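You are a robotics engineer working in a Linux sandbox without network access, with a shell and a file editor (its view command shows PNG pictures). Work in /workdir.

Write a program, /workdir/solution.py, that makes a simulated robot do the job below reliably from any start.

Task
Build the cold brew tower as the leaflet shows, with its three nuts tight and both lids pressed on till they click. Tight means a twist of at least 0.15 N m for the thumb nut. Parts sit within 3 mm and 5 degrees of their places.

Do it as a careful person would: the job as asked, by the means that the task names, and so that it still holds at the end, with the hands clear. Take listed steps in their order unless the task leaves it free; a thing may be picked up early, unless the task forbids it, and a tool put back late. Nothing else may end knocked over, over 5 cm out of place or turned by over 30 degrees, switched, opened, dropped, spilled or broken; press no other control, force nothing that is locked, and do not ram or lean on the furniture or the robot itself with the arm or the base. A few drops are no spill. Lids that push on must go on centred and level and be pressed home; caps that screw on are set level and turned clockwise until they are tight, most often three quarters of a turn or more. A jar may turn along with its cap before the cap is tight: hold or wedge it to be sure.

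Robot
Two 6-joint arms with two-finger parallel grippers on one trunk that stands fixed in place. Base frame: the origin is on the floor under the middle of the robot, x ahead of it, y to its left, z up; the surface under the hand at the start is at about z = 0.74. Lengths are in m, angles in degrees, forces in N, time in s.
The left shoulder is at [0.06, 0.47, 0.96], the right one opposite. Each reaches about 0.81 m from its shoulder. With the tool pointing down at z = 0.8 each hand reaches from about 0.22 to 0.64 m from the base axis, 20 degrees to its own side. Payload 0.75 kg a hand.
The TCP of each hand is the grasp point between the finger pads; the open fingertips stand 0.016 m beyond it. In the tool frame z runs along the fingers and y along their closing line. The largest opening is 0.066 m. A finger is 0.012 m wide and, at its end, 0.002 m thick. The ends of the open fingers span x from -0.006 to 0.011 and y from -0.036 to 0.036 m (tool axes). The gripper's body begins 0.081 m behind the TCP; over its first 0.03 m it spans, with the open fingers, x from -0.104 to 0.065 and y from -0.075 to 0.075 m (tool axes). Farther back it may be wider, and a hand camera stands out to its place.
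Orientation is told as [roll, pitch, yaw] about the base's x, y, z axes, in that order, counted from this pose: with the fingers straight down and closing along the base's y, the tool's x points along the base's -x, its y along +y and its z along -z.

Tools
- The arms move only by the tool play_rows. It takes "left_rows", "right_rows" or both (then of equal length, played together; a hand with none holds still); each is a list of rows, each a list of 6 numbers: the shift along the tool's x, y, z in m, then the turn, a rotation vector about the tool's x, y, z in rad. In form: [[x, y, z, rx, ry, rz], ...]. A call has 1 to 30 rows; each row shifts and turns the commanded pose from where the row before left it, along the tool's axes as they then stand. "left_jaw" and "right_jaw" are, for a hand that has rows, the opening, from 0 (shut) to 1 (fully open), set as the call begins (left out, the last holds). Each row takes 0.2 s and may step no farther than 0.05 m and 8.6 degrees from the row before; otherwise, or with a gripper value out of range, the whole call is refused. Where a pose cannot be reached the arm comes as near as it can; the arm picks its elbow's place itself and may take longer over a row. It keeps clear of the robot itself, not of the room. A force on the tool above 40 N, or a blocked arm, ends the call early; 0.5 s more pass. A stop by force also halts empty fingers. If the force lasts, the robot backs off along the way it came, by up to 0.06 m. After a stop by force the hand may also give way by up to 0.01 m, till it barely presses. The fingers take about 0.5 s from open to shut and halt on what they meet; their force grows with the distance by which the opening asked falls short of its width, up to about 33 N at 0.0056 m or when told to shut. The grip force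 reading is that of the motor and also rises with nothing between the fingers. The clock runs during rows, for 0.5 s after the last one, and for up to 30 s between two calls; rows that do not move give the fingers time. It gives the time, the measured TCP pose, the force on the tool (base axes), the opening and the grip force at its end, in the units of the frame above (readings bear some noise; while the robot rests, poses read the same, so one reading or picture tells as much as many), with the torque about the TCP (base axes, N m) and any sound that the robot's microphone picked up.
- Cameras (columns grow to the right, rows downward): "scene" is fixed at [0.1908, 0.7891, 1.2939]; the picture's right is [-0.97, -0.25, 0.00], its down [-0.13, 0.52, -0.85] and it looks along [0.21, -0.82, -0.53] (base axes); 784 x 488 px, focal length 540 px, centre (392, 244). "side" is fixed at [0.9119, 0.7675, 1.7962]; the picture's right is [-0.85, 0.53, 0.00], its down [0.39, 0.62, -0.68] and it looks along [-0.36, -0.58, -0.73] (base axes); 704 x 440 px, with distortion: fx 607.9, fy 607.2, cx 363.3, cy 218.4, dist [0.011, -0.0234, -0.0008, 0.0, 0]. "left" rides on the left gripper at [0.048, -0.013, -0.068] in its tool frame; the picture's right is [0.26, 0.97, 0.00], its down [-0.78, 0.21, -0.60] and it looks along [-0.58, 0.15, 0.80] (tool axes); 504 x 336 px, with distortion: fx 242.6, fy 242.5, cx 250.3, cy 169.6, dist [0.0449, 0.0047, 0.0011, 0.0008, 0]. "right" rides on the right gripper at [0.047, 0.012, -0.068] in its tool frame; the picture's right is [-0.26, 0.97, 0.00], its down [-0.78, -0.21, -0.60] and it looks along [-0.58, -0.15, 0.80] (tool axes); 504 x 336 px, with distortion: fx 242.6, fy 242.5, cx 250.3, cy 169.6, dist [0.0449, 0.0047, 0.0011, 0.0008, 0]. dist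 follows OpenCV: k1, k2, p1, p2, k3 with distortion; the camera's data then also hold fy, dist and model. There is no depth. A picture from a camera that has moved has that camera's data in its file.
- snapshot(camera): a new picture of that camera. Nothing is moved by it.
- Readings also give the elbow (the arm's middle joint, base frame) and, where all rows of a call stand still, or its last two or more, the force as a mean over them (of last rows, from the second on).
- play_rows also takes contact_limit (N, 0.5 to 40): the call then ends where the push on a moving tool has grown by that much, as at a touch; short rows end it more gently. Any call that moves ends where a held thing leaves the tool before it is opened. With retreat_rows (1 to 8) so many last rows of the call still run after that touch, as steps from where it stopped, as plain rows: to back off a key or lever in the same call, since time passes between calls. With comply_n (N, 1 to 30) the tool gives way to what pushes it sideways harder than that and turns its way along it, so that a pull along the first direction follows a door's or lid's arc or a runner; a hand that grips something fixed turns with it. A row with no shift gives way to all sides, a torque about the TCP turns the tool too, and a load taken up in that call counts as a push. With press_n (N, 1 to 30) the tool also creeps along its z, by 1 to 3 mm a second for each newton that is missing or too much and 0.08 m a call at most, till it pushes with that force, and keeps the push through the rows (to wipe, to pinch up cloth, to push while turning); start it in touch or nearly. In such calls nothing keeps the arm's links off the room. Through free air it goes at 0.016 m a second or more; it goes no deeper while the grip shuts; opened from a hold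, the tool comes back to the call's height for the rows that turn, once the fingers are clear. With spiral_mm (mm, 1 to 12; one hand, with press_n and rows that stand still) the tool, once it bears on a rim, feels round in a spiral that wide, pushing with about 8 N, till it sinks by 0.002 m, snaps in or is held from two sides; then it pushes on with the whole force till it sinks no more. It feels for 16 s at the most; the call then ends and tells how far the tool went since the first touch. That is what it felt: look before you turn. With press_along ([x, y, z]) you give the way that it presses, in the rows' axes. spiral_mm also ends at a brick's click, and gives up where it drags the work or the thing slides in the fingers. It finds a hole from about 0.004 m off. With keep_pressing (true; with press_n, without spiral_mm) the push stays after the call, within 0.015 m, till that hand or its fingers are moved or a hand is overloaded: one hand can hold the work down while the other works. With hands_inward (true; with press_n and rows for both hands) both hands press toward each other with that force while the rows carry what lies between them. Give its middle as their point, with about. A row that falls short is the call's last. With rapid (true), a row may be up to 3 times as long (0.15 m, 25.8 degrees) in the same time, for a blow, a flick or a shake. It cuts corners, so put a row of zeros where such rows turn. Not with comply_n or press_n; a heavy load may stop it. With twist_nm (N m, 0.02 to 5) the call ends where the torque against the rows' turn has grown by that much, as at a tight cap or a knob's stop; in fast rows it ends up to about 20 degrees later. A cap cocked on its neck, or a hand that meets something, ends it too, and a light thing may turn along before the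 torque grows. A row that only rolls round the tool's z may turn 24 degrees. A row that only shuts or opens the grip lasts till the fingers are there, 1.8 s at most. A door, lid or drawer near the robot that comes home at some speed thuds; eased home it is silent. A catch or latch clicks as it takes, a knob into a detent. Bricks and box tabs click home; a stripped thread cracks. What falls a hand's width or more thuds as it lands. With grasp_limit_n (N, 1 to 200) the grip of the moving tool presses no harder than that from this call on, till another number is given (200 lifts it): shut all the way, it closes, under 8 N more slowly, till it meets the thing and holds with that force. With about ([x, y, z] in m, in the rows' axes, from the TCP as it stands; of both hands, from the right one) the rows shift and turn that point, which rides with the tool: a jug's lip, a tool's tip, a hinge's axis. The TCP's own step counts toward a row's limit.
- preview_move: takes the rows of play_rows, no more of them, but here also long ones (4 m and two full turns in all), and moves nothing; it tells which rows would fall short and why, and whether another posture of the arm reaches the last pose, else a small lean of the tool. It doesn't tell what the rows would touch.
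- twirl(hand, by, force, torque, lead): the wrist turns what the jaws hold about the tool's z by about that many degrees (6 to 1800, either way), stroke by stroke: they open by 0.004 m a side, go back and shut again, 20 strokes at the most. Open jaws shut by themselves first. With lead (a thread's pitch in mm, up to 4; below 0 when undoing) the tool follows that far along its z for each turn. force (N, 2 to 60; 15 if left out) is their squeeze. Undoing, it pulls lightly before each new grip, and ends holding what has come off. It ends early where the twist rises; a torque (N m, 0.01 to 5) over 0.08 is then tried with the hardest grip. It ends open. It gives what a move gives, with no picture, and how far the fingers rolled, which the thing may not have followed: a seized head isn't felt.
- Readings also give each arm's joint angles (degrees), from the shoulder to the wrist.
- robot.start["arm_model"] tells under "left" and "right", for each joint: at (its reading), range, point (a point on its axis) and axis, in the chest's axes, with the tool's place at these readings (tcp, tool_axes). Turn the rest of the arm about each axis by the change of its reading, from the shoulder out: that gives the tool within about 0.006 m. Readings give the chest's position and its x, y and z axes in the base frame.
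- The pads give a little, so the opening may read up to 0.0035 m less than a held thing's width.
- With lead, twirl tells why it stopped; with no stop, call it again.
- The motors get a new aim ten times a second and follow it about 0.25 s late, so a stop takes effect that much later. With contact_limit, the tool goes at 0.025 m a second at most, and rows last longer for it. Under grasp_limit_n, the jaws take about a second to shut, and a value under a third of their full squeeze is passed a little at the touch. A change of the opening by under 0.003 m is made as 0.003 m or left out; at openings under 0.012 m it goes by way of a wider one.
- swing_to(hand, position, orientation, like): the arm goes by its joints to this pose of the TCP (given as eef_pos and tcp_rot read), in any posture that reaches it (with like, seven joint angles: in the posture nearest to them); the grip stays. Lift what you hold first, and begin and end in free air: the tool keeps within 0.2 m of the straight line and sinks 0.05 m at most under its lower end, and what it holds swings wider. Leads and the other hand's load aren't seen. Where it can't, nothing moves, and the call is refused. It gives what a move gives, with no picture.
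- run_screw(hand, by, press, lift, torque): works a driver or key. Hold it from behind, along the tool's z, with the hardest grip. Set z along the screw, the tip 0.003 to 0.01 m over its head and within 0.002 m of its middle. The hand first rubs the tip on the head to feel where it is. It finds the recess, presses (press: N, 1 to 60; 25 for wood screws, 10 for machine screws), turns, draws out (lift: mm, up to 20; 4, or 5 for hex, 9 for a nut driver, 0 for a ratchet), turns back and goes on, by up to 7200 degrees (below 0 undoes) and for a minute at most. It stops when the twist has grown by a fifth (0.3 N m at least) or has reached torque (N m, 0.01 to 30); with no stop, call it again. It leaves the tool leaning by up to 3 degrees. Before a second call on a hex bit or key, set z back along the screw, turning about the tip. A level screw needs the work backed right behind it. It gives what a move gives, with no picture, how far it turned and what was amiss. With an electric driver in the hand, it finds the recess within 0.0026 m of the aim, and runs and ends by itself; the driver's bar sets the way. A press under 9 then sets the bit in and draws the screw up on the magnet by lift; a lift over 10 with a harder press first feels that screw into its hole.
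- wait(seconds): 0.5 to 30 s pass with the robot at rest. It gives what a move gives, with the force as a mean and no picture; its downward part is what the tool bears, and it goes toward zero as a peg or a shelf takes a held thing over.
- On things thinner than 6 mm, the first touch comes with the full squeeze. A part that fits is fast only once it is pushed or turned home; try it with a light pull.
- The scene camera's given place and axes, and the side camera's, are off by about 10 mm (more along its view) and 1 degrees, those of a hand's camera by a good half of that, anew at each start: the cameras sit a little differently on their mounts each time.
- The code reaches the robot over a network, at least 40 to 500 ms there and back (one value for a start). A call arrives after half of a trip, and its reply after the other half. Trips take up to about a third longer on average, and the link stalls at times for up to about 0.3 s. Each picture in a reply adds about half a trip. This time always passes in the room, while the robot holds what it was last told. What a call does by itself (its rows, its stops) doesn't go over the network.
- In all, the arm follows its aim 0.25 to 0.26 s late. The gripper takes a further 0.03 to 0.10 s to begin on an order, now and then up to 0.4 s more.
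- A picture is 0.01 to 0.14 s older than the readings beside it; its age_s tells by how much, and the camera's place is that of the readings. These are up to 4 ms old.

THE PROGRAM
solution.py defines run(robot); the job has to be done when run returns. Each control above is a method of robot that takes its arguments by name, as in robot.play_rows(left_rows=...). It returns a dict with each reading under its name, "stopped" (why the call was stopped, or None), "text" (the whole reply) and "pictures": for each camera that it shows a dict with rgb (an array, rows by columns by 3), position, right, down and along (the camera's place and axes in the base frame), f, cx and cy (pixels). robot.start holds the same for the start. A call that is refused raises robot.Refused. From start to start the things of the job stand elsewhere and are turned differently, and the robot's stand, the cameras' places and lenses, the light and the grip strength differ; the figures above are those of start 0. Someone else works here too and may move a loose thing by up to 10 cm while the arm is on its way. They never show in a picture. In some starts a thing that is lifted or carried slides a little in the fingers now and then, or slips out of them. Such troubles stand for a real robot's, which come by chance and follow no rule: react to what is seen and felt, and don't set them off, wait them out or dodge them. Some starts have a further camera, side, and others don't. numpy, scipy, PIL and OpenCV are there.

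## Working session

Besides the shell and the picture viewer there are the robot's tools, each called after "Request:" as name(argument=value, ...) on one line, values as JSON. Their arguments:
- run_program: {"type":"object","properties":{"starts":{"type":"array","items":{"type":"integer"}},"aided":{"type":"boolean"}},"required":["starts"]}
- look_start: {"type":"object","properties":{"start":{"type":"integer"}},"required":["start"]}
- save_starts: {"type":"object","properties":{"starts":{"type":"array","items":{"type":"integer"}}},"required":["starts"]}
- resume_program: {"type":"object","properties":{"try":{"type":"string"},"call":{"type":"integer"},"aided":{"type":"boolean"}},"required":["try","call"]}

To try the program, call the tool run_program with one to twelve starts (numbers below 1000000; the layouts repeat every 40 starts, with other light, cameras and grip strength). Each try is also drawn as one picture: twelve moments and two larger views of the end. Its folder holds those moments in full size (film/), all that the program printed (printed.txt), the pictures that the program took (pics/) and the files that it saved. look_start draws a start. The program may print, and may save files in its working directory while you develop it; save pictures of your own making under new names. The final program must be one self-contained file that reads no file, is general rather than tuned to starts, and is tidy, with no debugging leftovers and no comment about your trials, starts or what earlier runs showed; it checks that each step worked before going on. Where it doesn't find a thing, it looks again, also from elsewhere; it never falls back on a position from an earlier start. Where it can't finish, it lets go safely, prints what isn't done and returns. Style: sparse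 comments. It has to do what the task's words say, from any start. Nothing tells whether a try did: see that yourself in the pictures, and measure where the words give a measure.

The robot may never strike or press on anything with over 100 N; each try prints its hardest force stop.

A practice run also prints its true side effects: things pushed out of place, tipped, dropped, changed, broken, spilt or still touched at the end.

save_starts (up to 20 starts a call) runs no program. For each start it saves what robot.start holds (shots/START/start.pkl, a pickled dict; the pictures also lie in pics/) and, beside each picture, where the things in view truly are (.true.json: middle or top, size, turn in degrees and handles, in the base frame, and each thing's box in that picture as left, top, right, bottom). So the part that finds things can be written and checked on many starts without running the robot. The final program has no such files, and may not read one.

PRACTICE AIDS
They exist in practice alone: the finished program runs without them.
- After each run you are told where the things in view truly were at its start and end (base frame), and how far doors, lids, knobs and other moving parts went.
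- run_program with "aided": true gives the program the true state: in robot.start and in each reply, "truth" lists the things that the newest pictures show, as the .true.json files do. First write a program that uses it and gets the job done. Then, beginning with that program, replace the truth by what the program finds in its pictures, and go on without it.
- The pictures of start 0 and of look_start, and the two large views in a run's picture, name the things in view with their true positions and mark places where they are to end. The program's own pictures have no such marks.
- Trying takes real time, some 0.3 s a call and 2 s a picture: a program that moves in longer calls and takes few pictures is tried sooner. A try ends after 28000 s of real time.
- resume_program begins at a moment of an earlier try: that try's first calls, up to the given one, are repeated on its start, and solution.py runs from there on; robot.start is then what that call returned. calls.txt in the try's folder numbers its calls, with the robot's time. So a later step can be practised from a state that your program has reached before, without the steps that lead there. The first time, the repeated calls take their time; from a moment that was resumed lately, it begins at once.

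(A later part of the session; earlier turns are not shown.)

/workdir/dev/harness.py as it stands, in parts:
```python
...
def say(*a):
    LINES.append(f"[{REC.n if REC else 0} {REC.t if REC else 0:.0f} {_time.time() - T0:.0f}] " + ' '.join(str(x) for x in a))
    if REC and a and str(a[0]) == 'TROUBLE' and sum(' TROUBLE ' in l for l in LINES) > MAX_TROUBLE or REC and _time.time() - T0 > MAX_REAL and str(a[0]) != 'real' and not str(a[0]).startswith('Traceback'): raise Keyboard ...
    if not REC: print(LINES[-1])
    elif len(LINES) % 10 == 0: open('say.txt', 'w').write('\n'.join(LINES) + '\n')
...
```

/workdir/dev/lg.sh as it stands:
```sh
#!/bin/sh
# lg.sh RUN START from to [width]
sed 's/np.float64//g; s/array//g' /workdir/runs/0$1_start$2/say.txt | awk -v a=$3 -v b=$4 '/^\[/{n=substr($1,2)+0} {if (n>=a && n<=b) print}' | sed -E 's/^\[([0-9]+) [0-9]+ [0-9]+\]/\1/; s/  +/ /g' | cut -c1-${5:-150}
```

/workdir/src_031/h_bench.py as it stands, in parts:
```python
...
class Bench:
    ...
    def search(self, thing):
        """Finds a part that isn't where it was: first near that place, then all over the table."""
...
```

```bash
cd /workdir; cat src/j_hands.py; cat dev/harness.py; cat dev/full.py
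```

```text
# ---------------------------------------------------------------- handling parts

STANDING = np.array([2.5 * MM, 2.5 * MM, 1.5 * MM, 0, 0, 3 * DEG])
LEANING = np.array([0, 0, 0, 2 * DEG, 2 * DEG, 0])
BETWEEN_ARMS = np.repeat([2.5 * MM, 0.35 * DEG], 3)
PER_VIEW = np.repeat([1.2 * MM, 0.2 * DEG], 3)
SLIDES = [(0, 1), (0, 2.5), (12 * DEG, 1.5), (-12 * DEG, 1.5), (26 * DEG, 1.5), (-26 * DEG, 1.5), (0, 5)]


def surface(thing):
    return thing.outside[::1 + len(thing.shape.skin) // 30]


def share_of(found, sought):
    return found.sum() / max(sought.sum(), 1)


def at_rest(thing):
    return STANDING + LEANING * (thing.name == "needle" or lean(thing.pose) > DEG)


class Hands(Bench):
    """Looking closely, taking parts up and setting them down."""

    def viewpoints(self, arm, centre, count, slants, distances, gain, shun=()):
        """One or two postures whose views together leave least doubt; gain gives a view's information matrix."""
        space, pool = self.space(arm), []
        for azimuth, slant, distance in itertools.product(range(0, 360, 15), slants, distances):
            q = joints(arm.hand, sighting(arm, centre, azimuth * DEG, slant * DEG, distance, low=self.rng.uniform(12, 21) * DEG))
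            fresh = q is not None and all(np.abs(q - other).max() > 14 * DEG for other in shun)
            if fresh and comfort(q[None]) > 0.3 and space.clearance(q, False) > 0.022:
                pool.append((q, gain(arm.glimpse(q))))
        if not pool:
            return []
        postures, gains = map(np.array, zip(*pool))
        picks = np.array(list(itertools.combinations(range(len(pool)), min(count, len(pool)))))
        doubt = np.trace(np.linalg.inv(gains[picks].sum(1) + np.eye(gains.shape[1])), axis1=1, axis2=2) + 0.03
        effort = np.abs(postures[picks] - arm.q).max(2).mean(1) + np.ptp(postures[picks], axis=1).max(1)

        @functools.cache
        def reachable(index):
            try:
                return bool(space.route(postures[index], PARKED[arm.hand], False))
            except NoWay:
                return False

        order = np.argsort(doubt * (1 + 0.1 * effort) * self.rng.uniform(1, 1.1, len(picks)))
        say('viewpoints', len(pool), 'doubt', round(doubt[order[0]], 3), 'best', round(doubt.min(), 3)) if gains.shape[1] > 3 else 0  #D
        return next((list(postures[pick]) for pick in picks[order] if all(map(reachable, pick))), [])

    def views_from(self, arm, postures):
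        views = []
        for q in sorted(postures, key=lambda q: np.abs(q - arm.q).max()):
            with contextlib.suppress(NoWay):
                if np.abs(q - arm.q).max() > 1.5 * DEG:
                    self.travel(arm, q)
                else:
                    arm.wait(0.8)
                views.append(arm.look())
        return views

    def watch(self, arm, thing, count, slants):
        """Views that tell where a thing is."""
        probes, others = surface(thing), set(self.known()) - {thing}

        def gain(view):
            ray = probes.mean(0) - view.eye
            return in_sight(view, probes, others).mean() ** 2 * (np.eye(3) - np.outer(unit(ray), unit(ray))) / (ray @ ray)

        arm.open_wide()
        distances = 0.11 + thing.shape.height / 2 + thing.shape.radius + np.array([0.02, 0.06, 0.12, 0.2])
        return self.views_from(arm, self.viewpoints(arm, probes.mean(0), count, slants, distances, gain))

    def nearest_arm(self, place):
        return min(self.arms, key=lambda arm: norm(place - SHOULDER[arm.hand]))

    def in_tower(self, place):
        return norm(place[:2] - self.built[0].place[:2]) < 0.09

    def inspect(self, thing):
        """Close views of a loose part, which is searched for if it has moved."""
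        for enough in (0.7, 0.62, 0.55):
            if thing.astray:
                self.search(thing)
            arm = self.nearest_arm(thing.place)
            self.park(arm.partner)
            steep = thing.fallen or not (thing.shape.glass or self.in_tower(thing.place))
            if not self.in_tower(thing.place):
                self.unseen = [(*thing.place[:2], 0, 0.1, 0, thing.top - 0.015)]
            views = self.watch(arm, thing, 2, (25, 40, 55) if steep else (45, 60, 70))
            self.unseen, was = [], thing.seat
            score = likeness(thing, views, self.things, at_rest(thing))
            say('inspect', thing.name, round(score, 2), (thing.place - was[:3, 3]) * 1000, thing.place * 1000); keep('inspect', views, [thing], self)  #D
            if score > enough:
                return views
            thing.seat, thing.astray = was, True
        raise Trouble(f"the {thing.name} can't be made out")

    def rise_over(self, place):
        """How far a part has to be lifted from a place to be clear of what is round it."""
        if not self.in_tower(place):
            return 0.07
        return max(part.top for part in self.built) + 0.014 - place[2]

    def slide_for(self, thing, target):
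        """How far a part may be left to go by itself: a shelf far down the rods, or the needle onto its side."""
        return 0.036 * (thing.name == "shelf" and self.rise_over(target[:3, 3]) > 0.1 or thing.name == "needle" and lean(target) > 1)

    def plan(self, arm, thing, target):
        """The grip with which an arm best takes a part and brings it to a target: mark, grip and way down to the part."""
        best, shelf = (0.0, None, None), thing.name == "shelf"
        bottom = thing.outside[:, 2].min()
        floor = bottom - 0.01 * (bottom > self.built[0].place[2] + 0.011)
        pad = PAD + 3 * MM * UP * (thing.fallen and not thing.shape.glass)
        for grip in grips_for(thing):
            here = self.space(arm, [thing], width=self.opening(thing, grip), other=False)
            there = self.space(arm, [thing], width=min(grip.opening, grip.width + 7 * MM), other=False)
            for tilt, spin in itertools.product(grip.tilts, range(0, 120, 5 if shelf else 120)):
                seat = seat_in(arm, grip, tilt, pad) @ frame(turn(2, spin * DEG))
                put = best_way(there, target, seat, self.rise_over(target[:3, 3]), shelf, self.slide_for(thing, target))
                worth = put.mark * grip.worth
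                if worth > best[0]:
                    take = best_way(here, thing.pose, seat, self.rise_over(thing.place), shelf)
                    mark = min(worth, 0.8 * take.mark + 0.2 * worth, 1.25 * take.mark)
                    if mark > best[0] and lowest(arm, take.tool, grip.opening) > floor:
                        best = mark, grip, take
        return best

    def opening(self, thing, grip):
        return min(grip.opening, grip.width + 9 * MM) if self.in_tower(thing.place) else grip.opening

    def reach_for(self, arm, thing, seat, views):
        """Puts the open fingers round a part, after a last look from just above it; tells whether they got down."""
        rise = thing.top - carry(thing.pose @ inverse(seat), PAD)[2] + 0.02
        arm.line(shifted(thing.pose @ inverse(seat), rise * UP))
        view, was = arm.look(), thing.seat
        share, count = fit(thing, [view], self.things, at_rest(thing))
        score = likeness(thing, [view, *views], self.things, 0.5 * at_rest(thing))
        say('last look', round(share, 2), count, round(score, 2), (thing.place - was[:3, 3]) * 1000); keep('last', [view], [thing], self)  #D
        if share < (0.2 if thing.shape.glass else 0.35) or score < 0.5:
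            thing.seat = was
            raise Trouble(f"the {thing.name} has moved")
        goal = thing.pose @ inverse(seat)
        arm.settle(shifted(goal, (rise - 0.009) * UP), 0.7 * MM, 4, PAD)
        arm.line(goal, 0.04)
        for _ in range(3):
            miss = carry(arm.pose, PAD) - carry(goal, PAD)
            say('reach', miss * 1000, arm.force)  #D
            blocked = miss[2] > 1.8 * MM and arm.force[2] > 7
            if blocked or norm(miss * [1, 1, 0.7]) < 1.2 * MM:
                break
            arm.settle(goal, 0.0, 1)
        return not blocked

    def take(self, arm, thing, grip, way, views):
        """Grips a part and lifts it."""
        seat, opening, lift = inverse(way.tool) @ thing.pose, self.opening(thing, grip), self.rise_over(thing.place)
        self.park(arm.partner)
        arm.jaws(opening)
        self.travel(arm, way.path[0])
        caught = self.reach_for(arm, thing, seat, views) or self.reach_for(arm, thing, seat, [])
        if caught:
            arm.jaws(0, grip.force)
            say('grip', round(arm.width * 1000, 1), (carry(arm.pose, PAD) - carry(thing.pose @ inverse(seat), PAD)) * 1000)  #D
            caught = max(grip.width - 4.5 * MM, 0.7 * MM) < arm.width < grip.width + 2.5 * MM
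        if not caught:
            arm.snags.append(arm.pose)
            arm.jaws(opening)
            raise Trouble(f"the {thing.name} wasn't caught")
        if thing.name == "shelf" and thing.home is None:
            thing.home = thing.place
        thing.seat = inverse(arm.pose) @ thing.pose
        thing.seat[1, 3] = (thing.seat[1, 3] + seat[1, 3]) / 2
        thing.holder, arm.load, arm.grip = arm, thing, grip
        arm.line(shifted(arm.pose, lift * UP), 0.06)
        self.regard(arm, arm.look())

    def regard(self, arm, own, others=()):
        """Measures how a part sits in the hand and moves the other arm's views onto it; gives the plays used, if it succeeds."""
        load, views, fits = arm.load, [own, *others], []
        undo, usual = remember([load, *others]), 0.5 if load.shape.glass else 0.85
        pitch_shows = bool(others) or load.shape.radius > 0.01
        was = load.seat  #D
        for pitch, scale in (slide for slide in SLIDES if pitch_shows or not slide[0]):
            load.seat = frame(turn(1, pitch), PAD) @ shifted(load.seat, -PAD)
            plays = [Play(load, scale * in_hand(load) * [1, 1, 1, 1, pitch_shows, 1]), Play(load, BETWEEN_ARMS, others)]
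            seek(plays[:1], [load], [own], self.things)
            if others:
                seek([Play(load, in_hand(load) * [0, 0, 0, 0.7, 1.6, 0.7]), plays[1]], [load], others, self.things)
                seek(plays[:1], [load], [own], self.things, [0.3 / scale])
            for view in others:
                plays.append(Play(load, PER_VIEW, [view]))
                seek(plays[-1:], [load], [view], self.things, [0.8])
            found, sought = refine(plays, [load], views, self.things)
            marks = (found[0] / usual + 5) / (sought[0] + 5)
            cost = 0.004 * sum(norm(play.used) ** 2 for play in plays) + 0.02 * scale + 0.15 * abs(pitch)
            fits.append((marks.mean() - cost, marks.min(), plays, remember([load, *others])))
            undo()
            if marks.min() > 0.85:
                break
        _, worst, plays, redo = max(fits, key=lambda entry: entry[0])
        if worst > 0.55:
            redo()
        d = inverse(was) @ load.seat; say('in hand', len(fits), np.array([f[0] for f in fits]), round(worst, 2), sought[0], 'pad', (carry(inverse(d), carry(inverse(was), PAD)) - carry(inverse(was), PAD)) * -1000, 'foot', d[:3, 3] * 1000, np.degrees(to_rotvec(load.seat[:3, :3] @ was[:3, :3].T)), round(arm.width * 1000, 1), 'arms', plays[1].used[:3] * 2.5); others or keep('hand', views, [load], self)  #D
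        return plays if worst > 0.55 else []

    def way_in(self, arm, target, tool=None):
        """The way down that brings the load to a target: the best one, or the one near a pose of the tool."""
        load, rise, slide = arm.load, self.rise_over(target[:3, 3]), self.slide_for(arm.load, target)
        space = self.space(arm, width=min(arm.grip.opening, arm.width + 7 * MM), load=False, other=False)
        if tool is None:
            return best_way(space, target, load.seat, rise, load.name == "shelf", slide)
        return way_down(space, aligned(tool, load, target), rise, slide)

    def let_go(self, arm, back=()):
        """Opens the fingers a little and draws them straight up and off the part."""
        load, pose = arm.load, arm.load.pose
        arm.unload(pose)
        arm.jaws(min(arm.grip.opening, arm.width + 9 * MM))
        if len(back):
            arm.follow(back)
        arm.line(shifted(arm.pose, 0.012 * UP), 0.04)
        clear = max(load.top, load.place[2] + self.rise_over(load.place) - 0.014) + 0.028
        arm.line(shifted(arm.pose, max(clear - arm.pose[2, 3], 0.01) * UP))
        arm.ahead = []

    def places_for(self, thing, radius):
        """Free places where a part may be set down, some way apart, the nearest first."""
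        spots, places = self.free_spots(radius + 0.02, [thing]), []
        if thing.home is not None and self.room_at(thing.home[None], [thing])[0] > radius:
            places.append(thing.home)
        for spot in spots[np.argsort(norm(spots - thing.place))]:
            if all(norm(spot - place) > 0.03 for place in places):
                places.append(spot)
        return places[:16]

    def rests_for(self, thing):
        """The poses in which a part may be stood on the table, and those in which it may be laid on it."""
        shape, upright = thing.shape, turn(2, bearing(thing.pose[:, 0]))
        return ([frame(upright, place) for place in self.places_for(thing, shape.radius) if thing.name != "needle"],
                [shifted(lying(thing.name, bearing(SHOULDER[self.nearest_arm(place).hand] - place)), place)
                 for place in self.places_for(thing, max(shape.radius, shape.height / 2)) if thing.name in FALLEN])

    def set_down(self, arm, wished=()):
        load = arm.load
        turns = range(0, 120, 10 if load.name == "shelf" else 120)
        for least, rest in (pair for rests in (wished, *self.rests_for(load)) for pair in itertools.product((0.6, 0.2), rests)):
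            way = max((self.way_in(arm, rest @ frame(turn(2, angle * DEG))) for angle in turns), key=lambda way: way.mark)
            if way.mark > least:
                target = way.tool @ load.seat
                self.travel(arm, way.path[0])
                arm.ahead = way.path
                others = self.watch(arm.partner, load, 1, (60, 75))
                self.regard(arm, arm.look(), others)
                way = self.way_in(arm, target, way.tool)
            if way.mark > least:
                self.make_room(arm, way.path)
                arm.line(shifted(way.tool, (way.short + 0.008) * UP))
                arm.line(shifted(way.tool, (way.short - 1.5 * MM) * UP), 0.025)
                self.let_go(arm)
                load.seat = frame(target[:3, :3], [*load.place[:2], target[2, 3]])
                say('set down', load.name, load.place * 1000, round(np.degrees(lean(target))))  #D
                return
        raise Trouble(f"no place to set the {load.name} down")

    def best_plan(self, thing, target):
        return max(((*self.plan(arm, thing, target), arm) for arm in self.arms), key=lambda plan: plan[0])

    def relay(self, thing, target, views):
        """Moves a part to a pose from which it can be brought to its target."""
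        was, options = thing.seat, []
        for rests in self.rests_for(thing):
            for rest in rests[:6 if thing.fallen else None]:
                if sum(option[0] > 0.4 for option in options) > 1:
                    break
                thing.seat = rest
                onward, thing.seat = self.best_plan(thing, target)[0], was
                if onward > 0.25:
                    mark, *plan = self.best_plan(thing, rest)
                    options.append((min(mark, onward), rest, plan))
        mark, rest, plan = max(options, key=lambda option: option[0], default=(0, None, None))
        say('relay', thing.name, mark, mark and (rest[:3, 3], lean(rest) / DEG))  #D
        if mark < 0.15:
            raise Trouble(f"no grip for the {thing.name}")
        grip, way, arm = plan
        self.take(arm, thing, grip, way, views)
        self.set_down(arm, [rest])

    def loose(self, name):
        return [thing for thing in self.things if thing.name == name and thing not in self.built]

    def fetch(self, name, target):
        """Takes a loose part up so that it can be brought to a target; gives the arm that holds it."""
        for thing in self.loose(name):
            if thing.holder:
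                return thing.holder
        for _ in range(3):
            if not self.loose(name):
                self.take_stock(target[:3, 3], 2.0, 18)
            loose = self.loose(name)
            for thing in sorted(loose, key=lambda thing: norm(thing.place - target[:3, 3]) - thing.astray):
                views = self.inspect(thing)
                mark, grip, way, arm = self.best_plan(thing, target)
                say('plan', name, arm.hand, round(mark, 2), grip and (round(grip.aside, 4), round(np.degrees(lean(way.tool @ frame(DOWN)))), round(grip.height, 4), np.degrees(way.path[-1]).round()))  #D
                if mark > 0.25:
                    self.take(arm, thing, grip, way, views)
                    return arm
            if loose:
                self.relay(thing, target, views)
        raise Trouble(f"no {name} can be had")

    def back_out(self, arm):
        """Leaves a place that was entered from the side."""
        if arm.way_out is not None:
            goal, arm.way_out = arm.pose @ frame(None, arm.way_out), None
            arm.line(goal, 0.05)

    def get_clear(self, arm):
        """Draws an arm up out of a tight place, as far as it must or can."""
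        pose, path, space = arm.pose, [arm.q], Space(arm, [], self.leaflet)
        low, room = arm.load.place if arm.load else pose[:3, 3] - 0.016 * UP, min(space.clearance(arm.q), 0.012)
        for height in np.arange(0.005, self.rise_over(low) if self.in_tower(low) else 0.86 - pose[2, 3], 0.005):
            q = joints(arm.hand, shifted(pose, height * UP), path[-1])
            if q is None or leeway(q) < min(leeway(path[0]), 0) - DEG or space.clearance(q) < room - 2 * MM:
                break
            path.append(q)
        if len(path) > 1:
            arm.follow(path[1:], 0.05)


# ================================================================ DEV HARNESS (not in the final program)
import sys as _sys, types as _types, pickle as _pickle, time as _time, traceback as _tb, os as _os
np.set_printoptions(precision=2, suppress=True, linewidth=200)
_mod = _sys.modules.setdefault('sol', _types.ModuleType('sol'))
def _register():
    for _k, _v in list(globals().items()):
        if isinstance(_v, type) and _v.__module__ in (globals().get('__name__'), 'builtins', 'sol') and _k[0] != '_' and _v.__name__ == _k:
            try: _v.__module__ = 'sol'; setattr(_mod, _k, _v)
            except TypeError: pass
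class Rec:
    def __init__(s, robot):
        s.r = robot; s.start = robot.start; s.Refused = getattr(robot, 'Refused', Exception); s.n = 0; s.log = []; s.t = robot.start.get('time', 0); s.truth = robot.start.get('truth')
    def __getattr__(s, name):
        if name.startswith('__'): raise AttributeError(name)
        f = getattr(s.r, name)
        def call(**kw):
            s.n += 1
            try: o = f(**kw)
            except Exception as e:
                say('REFUSED', name, repr(e)[:300]); raise
            s.t = o.get('time', s.t)
            if 'truth' in o: s.truth = o['truth']
            s.log.append((s.n, name, kw, {k: v for k, v in o.items() if k not in ('pictures', 'text')}))
            odd = {k: v for k, v in o.items() if v is not None and name != 'snapshot' and k not in ('text', 'time', 'pictures', 'truth', 'taken', 'taken ', 'chest position', 'chest axes', 'stops so far', 'truth') and not k.startswith(('left_', 'right_')) and 'joints allow' not in k}
            if odd: say('ODD', name, str(odd)[:260])
            return o
        return call
    def __reduce__(s): return (type(None), ())
MAX_TROUBLE, MAX_REAL, T0 = 8, 11000, _time.time()
REC = None; LINES = []; KEEP = []
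def say(*a):
    LINES.append(f"[{REC.n if REC else 0} {REC.t if REC else 0:.0f} {_time.time() - T0:.0f}] " + ' '.join(str(x) for x in a))
    if REC and a and str(a[0]) == 'TROUBLE' and sum(' TROUBLE ' in l for l in LINES) > MAX_TROUBLE or REC and _time.time() - T0 > MAX_REAL and str(a[0]) != 'real' and not str(a[0]).startswith('Traceback'): raise KeyboardInterrupt('dev cap')
    if not REC: print(LINES[-1])
    elif len(LINES) % 10 == 0: open('say.txt', 'w').write('\n'.join(LINES) + '\n')
def save(name, obj):
    _register(); _pickle.dump(obj, open(name + '.pkl', 'wb'))
def harnessed(fn):
    def run(robot):
        global REC
        REC = Rec(robot); t = _time.time()
        try: fn(REC)
        except BaseException: say(_tb.format_exc()); print(_tb.format_exc()[-300:])
        finally:
            say('real', round(_time.time() - t), 'cpu', round(_time.process_time()))
            open('say.txt', 'w').write('\n'.join(LINES) + '\n'); save('calls', REC.log); save('keep', KEEP); print(LINES[-1])
    return run
def keep(tag, views, things, b):
    if not things or not views: return
    KEEP.append((len(LINES), tag, [(v.arm.hand, _png(v), v.pose, v.tools, v.widths) for v in views],
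                 [(t.name, t.seat, t.holder and t.holder.hand, t.shape if t.name == 'tower' else None) for t in things],
                 [(t.name, t.seat, t.holder and t.holder.hand) for t in b.things if t not in things], REC and REC.truth))
def restore(robot, path, n=0):
    _register()
    b = _pickle.load(open(path, 'rb')); robot.n = getattr(b, 'call_no', n)
    for a in b.arms: a.robot = robot; a.__dict__.setdefault('way_out', None); a.__dict__.setdefault('snags', [])
    for t in b.things: t.shape = SHAPES[t.name]; t.__dict__.setdefault('covers', set()); t.__dict__.setdefault('home', None)
    return b
def checkpoint(b, name):
    b.call_no = REC.n; say('CHECKPOINT', name); save('cp_' + name, b)
    open('say.txt', 'w').write('\n'.join(LINES) + '\n')
def dump_stock(b, views, spots):
    for v in views: v.__dict__.pop('tones', None)
    if b.built: save(f'stock{REC.n}', (b, views, spots, REC.truth))
def start_no(): return int(_os.getcwd().split('start')[-1])
def _png(v):
    if not hasattr(v, 'png'): v.png = cv2.imencode('.jpg', v.rgb, [cv2.IMWRITE_JPEG_QUALITY, 97, cv2.IMWRITE_JPEG_SAMPLING_FACTOR, cv2.IMWRITE_JPEG_SAMPLING_FACTOR_444])[1]
    return v.png
run = harnessed(run)
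```

```bash
cd /workdir; dev/lg.sh 31 170 1484 1900 175 | grep -vE 'viewpoints|in hand|CHECKP' | cut -c1-175
```

```text
1484 tower 0.74 [0.69 0.79] [401. 473.] [ 0.56 -0.68 0.14] [0.04 0.02 0.25] 0.22 arms [ 0.05 -0.87 2.46]
1484 CHECK nut 0.96 [ 0.94 0.84 -0.74] [-0.03 1.14]
1484 ===== nut
1490 inspect nut 0.99 [0.74 1.57 2.45] [466.1 250.39 746.07]
1490 plan nut left 0.98 (0.0, 30, 0.0102, ([ -37., 53., 68., 19., 83., -145.]))
1494 last look 0.82 89.0 0.9 [-0.39 -0.01 0.24]
1499 reach [ 0.79 -0.87 1.29] [-3.9 2. 1.7]
1500 reach [ 0.11 -0.34 0.48] [-5.2 3.2 0.5]
1501 grip 23.8 [ 0.24 0.56 -0.13]
1503 bring 1.0 [[-67.0, 42.0, 39.0, -1.0, 70.0, 2.0], [-67.0, 41.0, 46.0, -1.0, 64.0, 2.0]]
1516 gauge 168/223 43/58 609/902 [0.26 0.78 0.78] tower [-0.07 2.45 -0.4 ] [-0.04 -0.03 -0.13] local [0.01 0.14 0.65] foot [ 0.02 0.03 -0.02]
1516 off [ 2.14 -3.51 17.37] 0.4 1.01
1521 probed [0.02 0. 7.81] [ 0.34 -0.53 -1.4 ] [ 3.5 -10.3 2.1]
1529 gauge 152/200 10/13 598/824 [0.34 0.8 0.84] tower [ 1.71 -3.24 0.96] [ 0.05 -0.01 0.15] local [-0.05 0.05 0. ] foot [ 0.09 -0.08 0.13]
1529 in? [2.61 1.12 1.01]
1538 gauge 162/226 42/58 631/913 [0.22 0.78 0.8 ] tower [-3.85 2.15 -1.26] [-0.03 -0.06 0.11] local [-0.06 0.21 1.01] foot [-0.05 -0.04 0. ]
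1538 off [ 4.17 -1.79 27.16] 1.5 0.96
1545 probed [-0.88 -0.08 5.08] [ 0.08 -0.17 -0.25] [ 3.6 -8.8 1.1]
1553 gauge 154/208 13/13 626/816 [0.64 0.76 0.83] tower [ 2.59 -1.06 0.64] [0. 0.04 0.24] local [ 0.02 0.12 -0. ] foot [ 0.18 -0.15 0.09]
1553 in? [3.2 1.26 0.9 ]
1562 gauge 163/224 37/58 631/923 [0.21 0.77 0.81] tower [-2.57 0.31 -0.99] [-0.01 -0.04 -0.44] local [0.02 0.24 0.38] foot [-0.05 0.05 -0.05]
1562 off [ 1.34 -1.29 25.88] 1.3 0.94
1565 probed [-0.08 -0.23 6.96] [-0.61 -0.68 0.06] [ 4. -9.7 4.3]
1573 gauge 154/208 11/14 612/811 [0.49 0.8 0.83] tower [ 3.18 -1.01 0.63] [0. 0.04 0.08] local [ 0.02 0.15 -0. ] foot [ 0.17 -0.12 0.11]
1573 in? [4.39 0.84 1.09]
1579 gauge 175/231 40/58 527/829 [0.2 0.79 0.68] tower [-0.37 2.52 -0.65] [-0.03 -0.02 -0.19] local [0.11 0.58 0.55] foot [-0.03 0.12 -0.08]
1579 off [-1.99 -4.4 24.82] 0.5 0.91
1586 probed [0.06 0.32 4.7 ] [ 0.06 0.02 -3.74] [ 4.8 -11.8 2.6]
1591 gauge 187/223 4/5 471/721 [0.24 0.69 0.83] tower [-0.29 0.34 -0.43] [-0.01 -0.01 0.07] local [0.02 0. 0. ] foot [-0.03 -0.05 0.03]
1591 in? [ 2.7 -2.44 1.23]
1592 lower -2 [ 0.16 -0.32 1.42] [ 3.8 -11. 1. ]
1592 start thread 35
1602 tower 0.84 [0.86 0.8 ] [370. 201.] [-1.26 -2.45 -0.95] [ 0. -0.04 0. ] 0.29 arms [ 0.03 1.08 -1.27]
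1602 CHECK nut 1.09 [-0.29 0.79 0.26] [-1.08 -0.09]
1604 screw right 0 205 hold 0.07
1609 tower 0.71 [0.71] [319.] [-0.5 0.33 0.34] [-0.02 -0.03 -1.79] 0.31 arms [0. 0. 0.]
1613 post left 16.8
1616 nut seen [ 0.53 -2.3 0. ]
1619 nut seen [ 1.59 -0.38 -0. ]
1622 turn 160 of 200 0.0 h 232.4 tz 0.06 24.1 [3.6 5.3 2.5] 
1625 nut seen [ 1.63 -0.71 -0. ]
1628 turn 160 of 200 0.0 h 232.0 tz 0.07 24.1 [1.4 4.6 0. ] 
1631 nut seen [ 1.29 -0.85 -0. ]
1634 turn 160 of 200 0.0 h 231.2 tz 0.06 23.8 [ 2.4 5.4 -1.2] 
1637 nut seen [ 1.41 -0.55 0. ]
1640 turn 160 of 200 0.0 h 231.2 tz 0.139 24.1 [1.3 4.5 0.7] 
1643 nut seen [ 1.07 -0.89 -0. ]
1646 turn 160 of 200 0.0 h 230.0 tz 0.079 23.8 [4.6 6.1 2.3] 
1649 nut seen [ 1.21 -0.89 -0. ]
1652 turn 160 of 200 0.0 h 229.5 tz 0.099 23.8 [2.4 6.5 1.5] 
1655 nut seen [ 1.05 -0.75 -0. ]
1658 turn 161 of 200 0.0 h 228.6 tz 0.05 24.1 [3. 5.6 2.7] 
1661 nut seen [ 1.09 -1.08 -0. ]
1664 turn 160 of 200 0.0 h 228.5 tz 0.05 23.8 [1.4 2.6 0.3] 
1667 nut seen [ 0.83 -1.12 -0. ]
1670 turn 160 of 200 0.0 h 227.8 tz 0.11 23.8 [2.4 4.4 1.1] 
1673 nut seen [ 0.96 -1.08 -0. ]
1676 turn 161 of 200 0.0 h 227.2 tz 0.09 24.1 [1.6 4. 1.3] 
1679 nut seen [ 0.96 -1.05 -0. ]
1682 turn 160 of 200 0.0 h 226.9 tz 0.21 24.1 [ 1.4 0.9 -0.4] 
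1685 nut seen [ 0.78 -1.4 -0. ]
1688 turn 160 of 200 0.5 h 226.5 tz 0.23 24.1 [ 0.5 0.4 -1.8] 
1691 nut seen [ 0.68 -1.16 -0. ]
1694 turn 160 of 200 0.0 h 226.4 tz 0.21 24.1 [ 0.6 0.6 -0.6] 
1697 nut seen [ 0.64 -0.96 0. ]
1700 turn 160 of 200 0.0 h 226.5 tz 0.22 24.1 [2.6 3.7 1.8] 
1703 nut seen [ 0.36 -1.28 -0. ]
1706 turn 160 of 200 0.5 h 226.3 tz 0.26 24.1 [4.2 3.6 0.9] 
1709 nut seen [ 0.54 -1.29 -0. ]
1712 turn 160 of 200 0.5 h 226.2 tz 0.25 24.1 [2.7 4.3 1.7] 
1715 nut seen [ 0.04 -1.19 0. ]
1718 turn 160 of 200 0.0 h 226.3 tz 0.21 24.1 [ 2.5 1.4 -0.4] 
1721 nut seen [ 0.08 -1.24 -0. ]
1724 turn 161 of 200 0.5 h 226.2 tz 0.26 24.1 [2.5 3.4 1.5] 
1727 nut seen [ 0. -1.16 0. ]
1730 ODD play_rows {'stopped': 'stopped in row 15 (right hand): the held thing left the tool; the commanded pose is now the measured one', 'stopped in row 15 (right hand)': 't
1730 turn 99 of 200 0.5 h 226.3 tz -0.01 0.0 [-1.8 -1.9 0.7] 
1747 tower 0.84 [0.83 0.86] [929. 920.] [-4.59 4.89 0.16] [ 0.04 0.03 -0.93] 0.26 arms [-0.58 -0.25 2.64]
1747 tower 0.84 [0.83 0.86] [929. 920.] [-0.04 0.05 0.11] [0.03 0.02 0. ] 0.23 arms [-0.61 -0.22 2.72]
1747 tower 0.84 [0.83 0.86] [929. 920.] [-0. 0.01 0.05] [ 0.02 0.01 -0. ] 0.21 arms [-0.62 -0.22 2.77]
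1752 tower 0.81 [0.67 0.9 ] [277. 440.] [ 0.64 -0.03 -0. ] [-0.04 -0.01 0.34] 0.25 arms [ 0.66 -0.3 2.73]
1752 CHECK nut 1.09 [ 1. 0.1 -0.43] [-1.18 0.1 ]
1752 TROUBLE Trouble("the nut doesn't get tight")
1762 tower 0.81 [0.81 0.81] [1032. 1005.] [-1.54 -0.63 0.19] [-0. 0.18 -0.58] 0.28 arms [-1.5 -0.82 1.62]
1762 tower 0.81 [0.81 0.81] [1033. 1005.] [-0.04 -0.01 0.1 ] [-0. 0.12 -0.01] 0.35 arms [-1.53 -0.83 1.7 ]
1762 tower 0.81 [0.81 0.81] [1033. 1005.] [-0.02 -0. 0.05] [-0. 0.07 -0. ] 0.41 arms [-1.53 -0.83 1.74]
1764 screw right 0 205 hold 0.07
1769 tower 0.75 [0.75] [310.] [0.64 0.68 0.17] [ 0.01 -0.15 -0.87] 0.29 arms [0. 0. 0.]
1771 post left 16.5
1774 nut seen [-1.74 -0.26 0. ]
1777 nut seen [ 1.67 -0.46 -0. ]
1780 ODD play_rows {'stopped': 'stopped in row 23 (right hand): the held thing left the tool; the commanded pose is now the measured one', 'stopped in row 23 (right hand)': 't
1780 turn 162 of 200 0.5 h 225.5 tz -0.03 0.0 [-1.5 -2.3 -1.7] 
1783 TROUBLE Trouble("the nut can't be made out")
1800 tower 0.84 [0.8 0.88] [992. 923.] [ 4.24 -2.83 -0.23] [0.02 0.11 4.81] 0.35 arms [-1.35 -0.63 3.11]
1800 tower 0.84 [0.8 0.88] [992. 923.] [ 0.02 -0.02 -0.14] [-0. 0.06 -0. ] 0.4 arms [-1.33 -0.66 3.01]
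1800 tower 0.84 [0.8 0.88] [993. 923.] [-0.01 -0. -0.08] [-0. 0.04 -0. ] 0.43 arms [-1.33 -0.65 2.96]
1801 screw right 0 205 hold 0.07
1806 tower 0.71 [0.71] [313.] [1.07 0.95 0.17] [-0.02 -0.16 -1.48] 0.32 arms [0. 0. 0.]
1809 post left 16.5
1812 nut seen [-1.07 -0.98 0. ]
1815 nut seen [ 1.84 -0.21 -0. ]
1818 ODD play_rows {'stopped': 'stopped in row 22 (right hand): the held thing left the tool; the commanded pose is now the measured one', 'stopped in row 22 (right hand)': 't
1818 turn 155 of 200 0.5 h 226.0 tz -0.05 0.0 [-0.1 0.4 0.2] 
1821 TROUBLE Trouble("the nut can't be made out")
1836 tower 0.82 [0.79 0.86] [1012. 829.] [ 6.61 -1.52 -0.12] [ 0. -0.03 6.87] 0.3 arms [-0.4 -0.31 3.07]
1836 tower 0.82 [0.79 0.86] [1012. 829.] [ 0.06 -0.01 -0.06] [-0.01 -0.04 0.01] 0.29 arms [-0.35 -0.32 3.02]
1836 tower 0.82 [0.79 0.85] [1012. 829.] [ 0.01 -0. -0.03] [-0. -0.03 -0. ] 0.29 arms [-0.34 -0.33 2.99]
1837 screw right 0 205 hold 0.07
1842 tower 0.73 [0.73] [343.] [-0.07 0.53 0.4 ] [ 0.05 -0.07 -1.69] 0.23 arms [0. 0. 0.]
1844 post left 16.8
1847 nut seen [-0.26 -1.17 0. ]
1850 nut seen [ 1.85 -0.46 -0. ]
1853 ODD play_rows {'stopped': 'stopped in row 22 (right hand): the held thing left the tool; the commanded pose is now the measured one', 'stopped in row 22 (right hand)': 't
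1853 turn 156 of 200 0.5 h 225.4 tz 0.01 0.0 [-1.4 -0.4 0.7] 
1856 TROUBLE Trouble("the nut can't be made out")
1871 tower 0.83 [0.83 0.83] [898. 881.] [ 6.15 -2.19 -0.37] [-0. 0.02 8.2 ] 0.23 arms [-0.37 -0.02 2.65]
1871 tower 0.83 [0.83 0.83] [898. 881.] [ 0.05 -0.01 -0.21] [ 0. -0.01 0.01] 0.23 arms [-0.32 -0.04 2.48]
1871 tower 0.83 [0.83 0.83] [898. 881.] [ 0.01 -0.01 -0.12] [ 0. -0.01 0. ] 0.23 arms [-0.31 -0.05 2.38]
1872 screw right 0 205 hold 0.07
1877 tower 0.73 [0.73] [326.] [-0.14 0.4 0.35] [ 0.06 -0.04 -1.24] 0.18 arms [0. 0. 0.]
1879 post left 16.8
1882 nut seen [-0.18 -0.7 0. ]
1885 nut seen [ 1.6 -0.64 -0. ]
1888 ODD play_rows {'stopped': 'stopped in row 18 (right hand): the torque grew by the amount asked; the commanded pose is now the measured one', 'stopped in row 18 (right han
1888 turn 120 of 200 1 h 225.9 tz -0.038 18.6 [-1.9 -1.6 2.5] 
1891 nut seen [1.89 1.36 0. ]
1894 ODD play_rows {'stopped': 'stopped in row 20 (right hand): the held thing left the tool; the commanded pose is now the measured one', 'stopped in row 20 (right hand)': 't
1894 turn 143 of 200 0.5 h 226.1 tz 0.02 0.0 [ 0.8 -0.5 1. ] 
1897 TROUBLE Trouble("the nut can't be made out")
```

```bash
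cd /workdir; cat > dev/tw.py <<'E'
import sys,re,glob
for run in sys.argv[1:]:
  for f in sorted(glob.glob(f'/workdir/runs/0{run}_start*/say.txt')):
    out=''
    for l in open(f):
        m=re.search(r'\] turn (\d+) of (\d+) (\S+) h (\S+) tz (\S+) (\S+)',l)
        if '] screw ' in l: out+='\n'+f.split('start')[1].split('/')[0]+' '+l.split('] screw ')[1][:12].strip()+': '
        elif m:
            a,b,r,h,tz,w=m.groups()
            out+=f"{float(h)-226:.1f}/{float(tz)*100:.0f}"+('!' if r=='1' else '~' if r=='0.5' else '')+(f'({a})' if r=='1' or float(w)<22 else '')+('X' if float(w)<22 else '')+' '
        elif 'TROUBLE' in l and out: out+='['+l.split('TROUBLE')[1].strip()[9:30]+']'
    print(out,end='')
E
python3 dev/tw.py 31
```

```text
115 right 12 150: 2.7/7 2.5/7 1.6/4 1.7/7 1.3/10 0.7/7 0.4/12 0.0/8 -0.3/8 -0.7/6 -1.2/7 -1.6/12 -2.0/10 -2.3/12 -2.5/12 -2.8/30~ -3.3/9 -3.5/12 -3.5/17 -3.3/-13!(12) -3.5/9 -3.4/12 -3.8/10 -3.5/13 -3.7/10 [the nut doesn't get t]
115 right 4 165: -2.3/18 -2.7/-3!(46)X -3.2/17 -3.1/24~ -3.2/13 -3.3/14 -3.2/23~ -3.0/21 -3.2/16 -3.0/17 -3.1/14 -3.0/18 -3.2/20 -3.1/18 -2.9/18 -2.8/16 -2.7/-6~(137)X -2.6/-7~(149)X -2.9/1~(51)X -3.2/-8!(18) -3.0/13 
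115 left 0 205 h: 8.2/8 7.6/9 7.1/7 6.2/6 5.7/10 5.4/5 4.4/12 4.3/11 3.3/8 2.7/10 2.4/13 1.7/-7~(67)X 1.5/28~ 1.5/24~ 1.7/25~ 1.6/26~ [he nut has slipped fr]
115 right 0 205: 4.3/7 3.9/9 3.3/7 2.5/9 2.1/8 1.3/7 0.9/11 0.1/6 -0.2/8 -0.9/10 -1.7/18 -2.0/14 -1.8/16 -1.9/17 -1.9/15 -1.8/12 -1.9/15 -1.9/19 -1.8/16 [the nut doesn't get t]
115 right 0 205: -1.6/-2~(70)X -1.7/-12!(96) -1.9/18 -2.0/16 [(']
116 right 0 205: 8.9/10 8.5/8 8.0/11 7.1/4 6.6/8 6.2/11 5.5/8 4.8/7 4.7/13 3.9/10 3.4/-14!(170) 2.9/-11!(28) 2.7/27~ 
116 left 40 115: 4.7/1 4.4/1 4.5/2 4.2/3 4.0/3 3.6/4 3.2/5 3.0/6 2.6/7 2.3/2 1.8/4 1.8/4 1.4/10 1.2/-0 1.0/5 0.7/5 0.1/3 -0.2/4 -0.3/7 -0.7/-8!(65) -0.9/-4~(63)X [the nut wasn't caught]
116 left 40 105: -0.8/17 -0.8/14 -0.9/20 -0.8/-2!(1) -1.0/-6!(55) -1.0/7 
116 right 0 205: 8.8/6 8.7/12 7.8/8 7.1/9 6.6/9 6.1/13 5.8/12 5.3/11 4.9/11 4.1/13 3.6/24~ 3.0/-10!(38) 2.7/-7~(77)X 2.7/36~ 
117 right 0 205: 8.4/7 7.7/2 7.3/6 7.0/9 6.3/4 5.8/8 5.2/5 4.5/3 4.0/10 3.3/1 2.8/-31!(168) 2.4/1~(118)X 2.2/-27!(9) 2.1/26~ 
117 left 12 150: 8.0/6 7.9/4 7.3/2 6.8/14 6.1/11 5.8/10 5.6/8 5.0/5 4.5/8 4.2/10 3.5/12 3.2/7 3.1/10 2.5/12 2.3/-27!(103) 1.5/-33!(14) 1.4/39~ 
117 right 0 205: 8.1/7 7.5/4 6.9/11 6.3/6 5.8/4 5.1/10 4.6/5 4.0/11 3.4/7 2.7/10 2.1/-27!(168) 1.8/33~ 1.6/-5~(153)X 1.4/37~ 
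146 right 0 205: 8.0/6 7.7/7 7.3/10 6.6/6 6.0/6 5.5/6 4.9/7 4.3/6 3.5/12 3.0/6 2.9/-8!(125) 2.1/-9!(18) 2.1/34~ 
146 right 0 205: 8.6/5 7.9/9 7.3/5 6.8/10 6.2/5 5.9/5 5.5/8 5.1/11 4.1/5 3.5/6 3.4/-36!(130) 2.8/-31!(10) 2.3/47~ 
146 right 0 205: 8.3/8 8.3/11 7.7/7 7.2/5 6.5/10 5.9/9 5.3/8 4.7/12 4.1/9 3.4/7 2.8/-34!(132) 3.2/-25!(24) 2.3/46~ 
160 right 12 140: 6.7/11 6.4/5 5.8/13 5.7/6 5.5/13 5.0/6 4.7/5 4.5/9 3.8/6 3.6/2 2.9/6 2.8/8 2.7/9 2.1/12 1.7/9 1.3/-13!(101) 0.6/-9!(34) 0.6/15 
160 left 0 205 h: 6.6/7 6.3/8 5.8/6 5.2/11 4.7/13 4.3/10 3.5/9 3.0/5 2.5/8 2.0/6 1.8/-32!(149) 0.8/-33!(2) 0.8/26~ 
160 right 0 205: 7.3/7 7.1/8 6.6/5 6.6/9 5.8/8 5.1/7 4.6/7 3.9/9 3.1/8 2.6/10 2.1/18 1.6/7!(76)X 1.9/-17!(9) 1.6/24~ 
162 right 22 125: 6.5/6 5.9/10 5.5/3 5.5/2 4.9/6 4.4/4 4.3/9 4.0/6 3.5/7 3.3/4 2.9/2 2.6/2 2.2/2 1.6/4 1.4/11 1.1/13 0.7/3 0.5/-8!(113) 0.1/-11!(47) -0.5/32~ 
162 left 0 205 h: 6.7/6 6.1/8 5.6/6 5.4/6 4.4/7 3.8/9 3.5/8 2.9/4 2.1/4 1.5/9 1.2/-30!(178) 0.6/-27!(9) 0.8/30~ 
162 right 0 205: 6.7/10 6.6/9 5.4/11 4.9/10 4.8/10 4.0/7 3.3/9 3.0/6 2.8/10 1.8/8 1.6/-30!(178) 0.8/-40!(5) 0.6/38~ [the tank isn't in its][the tank is nowhere t][the tank is nowhere t][the tank is nowhere t][the tank can't be mad][the tank is nowhere t][the tank is nowhere t][the tank is nowhere t]
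164 right 4 140: 7.2/11 6.9/7 6.5/10 6.2/6 6.1/6 5.3/9 5.0/6 4.8/9 4.3/8 3.8/6 3.7/8 3.1/13 2.9/13 2.4/14 1.9/7 1.6/-9!(115) 1.4/-10!(6) 1.0/19 
164 left 0 205 h: 6.7/4 6.0/9 5.7/13 4.8/12 4.4/10 3.6/9 3.1/10 2.6/10 1.8/8 1.5/11 0.9/-22!(138) 0.3/-26!(16) 0.3/40~ 
164 right 0 205: 8.4/8 7.9/6 6.9/7 6.5/8 6.5/11 5.8/4 5.5/8 4.3/6 4.1/8 3.3/7 2.4/-26!(143) 2.7/-3~(100)X [the nut can't be made]
164 right 0 205: 3.0/-21!(19) 2.9/-24!(20) 2.7/41~ 
165 right 0 205: 8.7/12 8.4/9 7.6/10 7.3/14 6.7/12 5.9/11 5.7/11 4.6/6 4.2/7 3.6/9 3.2/11 3.0/-14!(167) 2.7/12~(80)X [the nut can't be made]
165 right 0 205: 2.8/-10!(21) 2.4/8~(68)X 2.3/-3~(58)X 2.0/31~ 
165 left 12 135: 5.8/5 5.2/10 4.5/8 4.2/10 3.9/10 3.2/14 3.3/14 2.9/10 2.3/6 2.1/6 1.8/3 1.1/6 1.1/7 0.6/13 0.1/7 -0.3/6 -0.8/19 -0.5/24~ -0.7/22 -0.9/-5!(3) -0.6/30~ -0.5/28~ -1.0/17 
165 right 0 205: 10.2/10 9.3/12 9.0/14 8.5/11 8.0/8 7.4/12 7.0/12 6.0/15 5.7/8 5.1/12 4.3/11 4.5/16 4.3/22 4.4/22~ 4.3/12 4.2/23~ 4.3/-12!(129) 4.2/-7~(177)X 3.5/18 
168 left 0 205 h: 6.9/10 6.4/8 5.9/10 5.2/6 4.8/9 4.3/9 3.8/10 3.2/10 2.7/12 2.1/9 1.6/-11!(131) 1.0/-21!(21) 0.8/34~ 
168 left 0 205 h: 6.6/9 6.2/13 5.5/1 5.0/10 4.4/11 3.9/10 3.2/7 2.7/7 2.3/12 1.9/12 1.2/-21!(128) 0.7/-23!(6) 0.9/27~ 
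168 left 0 205 h: 6.7/9 6.1/5 5.8/9 5.1/12 4.6/6 3.6/9 3.3/8 2.9/10 2.2/11 1.5/11 1.2/28~ 0.7/-2~(164)X 0.2/-24!(9) 0.3/49~ 
170 right 0 205: 6.6/12 6.3/7 5.2/11 4.9/13 4.4/7 3.7/9 3.5/9 2.8/13 2.3/8 1.6/13 1.0/23~ 0.6/23~ 0.7/14 0.5/23~ 0.6/25~ 0.4/28~ 0.6/36~ 0.8/19 
170 right 0 205: 6.1/9 5.6/7 4.9/10 4.6/8 3.8/8 3.5/4 3.2/11 2.5/10 1.7/9 1.2/10 0.6/32~ 0.1/-6~(67)X 0.5/0~(57)X 0.3/-5~(62)X 0.6/9 
170 right 0 205: 6.4/6 6.0/7 5.2/6 5.2/14 4.0/8 3.5/10 2.6/5 2.5/5 1.8/11 1.2/9 0.9/21 0.5/23~ 0.4/21 0.5/22 0.3/26~ 0.2/25~ 0.3/21 0.2/26~ 0.3/-1~(99)X [the nut doesn't get t]
170 right 0 205: -0.5/-3~(162)X [the nut can't be made]
170 right 0 205: 0.0/-5~(155)X [the nut can't be made]
170 right 0 205: -0.6/1~(156)X [the nut can't be made]
170 right 0 205: -0.1/-4!(120)X 0.1/2~(143)X [the nut can't be made]
170 right 0 205: -0.3/-3~(149)X [the nut can't be made]
170 right 0 205: -0.3/2~(168)X -2.9/9~(35)X -9.3/-3~(96)X -11.0/12(161)X -11.3/-4~(145)X [the nut can't be made]
170 right 0 205: -1.8/17 -0.8/-1~(118)X [the nut can't be made][rror) if isinstance(e][(']
171 right 0 205: 7.4/4 6.8/7 6.1/7 5.9/10 5.2/5 4.7/9 4.1/8 3.4/8 3.0/7 2.4/6 2.1/-17!(133) 1.6/-16!(17) 1.3/44~ 
171 right 0 205: 7.9/7 7.4/7 7.1/12 6.5/8 6.1/10 5.6/9 4.8/6 4.3/8 3.7/5 3.2/6 2.6/-18!(153) 2.2/-15!(8) 1.8/23~ 
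171 right 0 205: 6.9/7 6.8/7 6.2/10 5.8/10 5.5/8 4.5/7 4.2/4 3.4/6 3.0/7 2.0/7 1.8/13 1.4/-14!(123) 1.4/-12!(1) 0.8/15 
```

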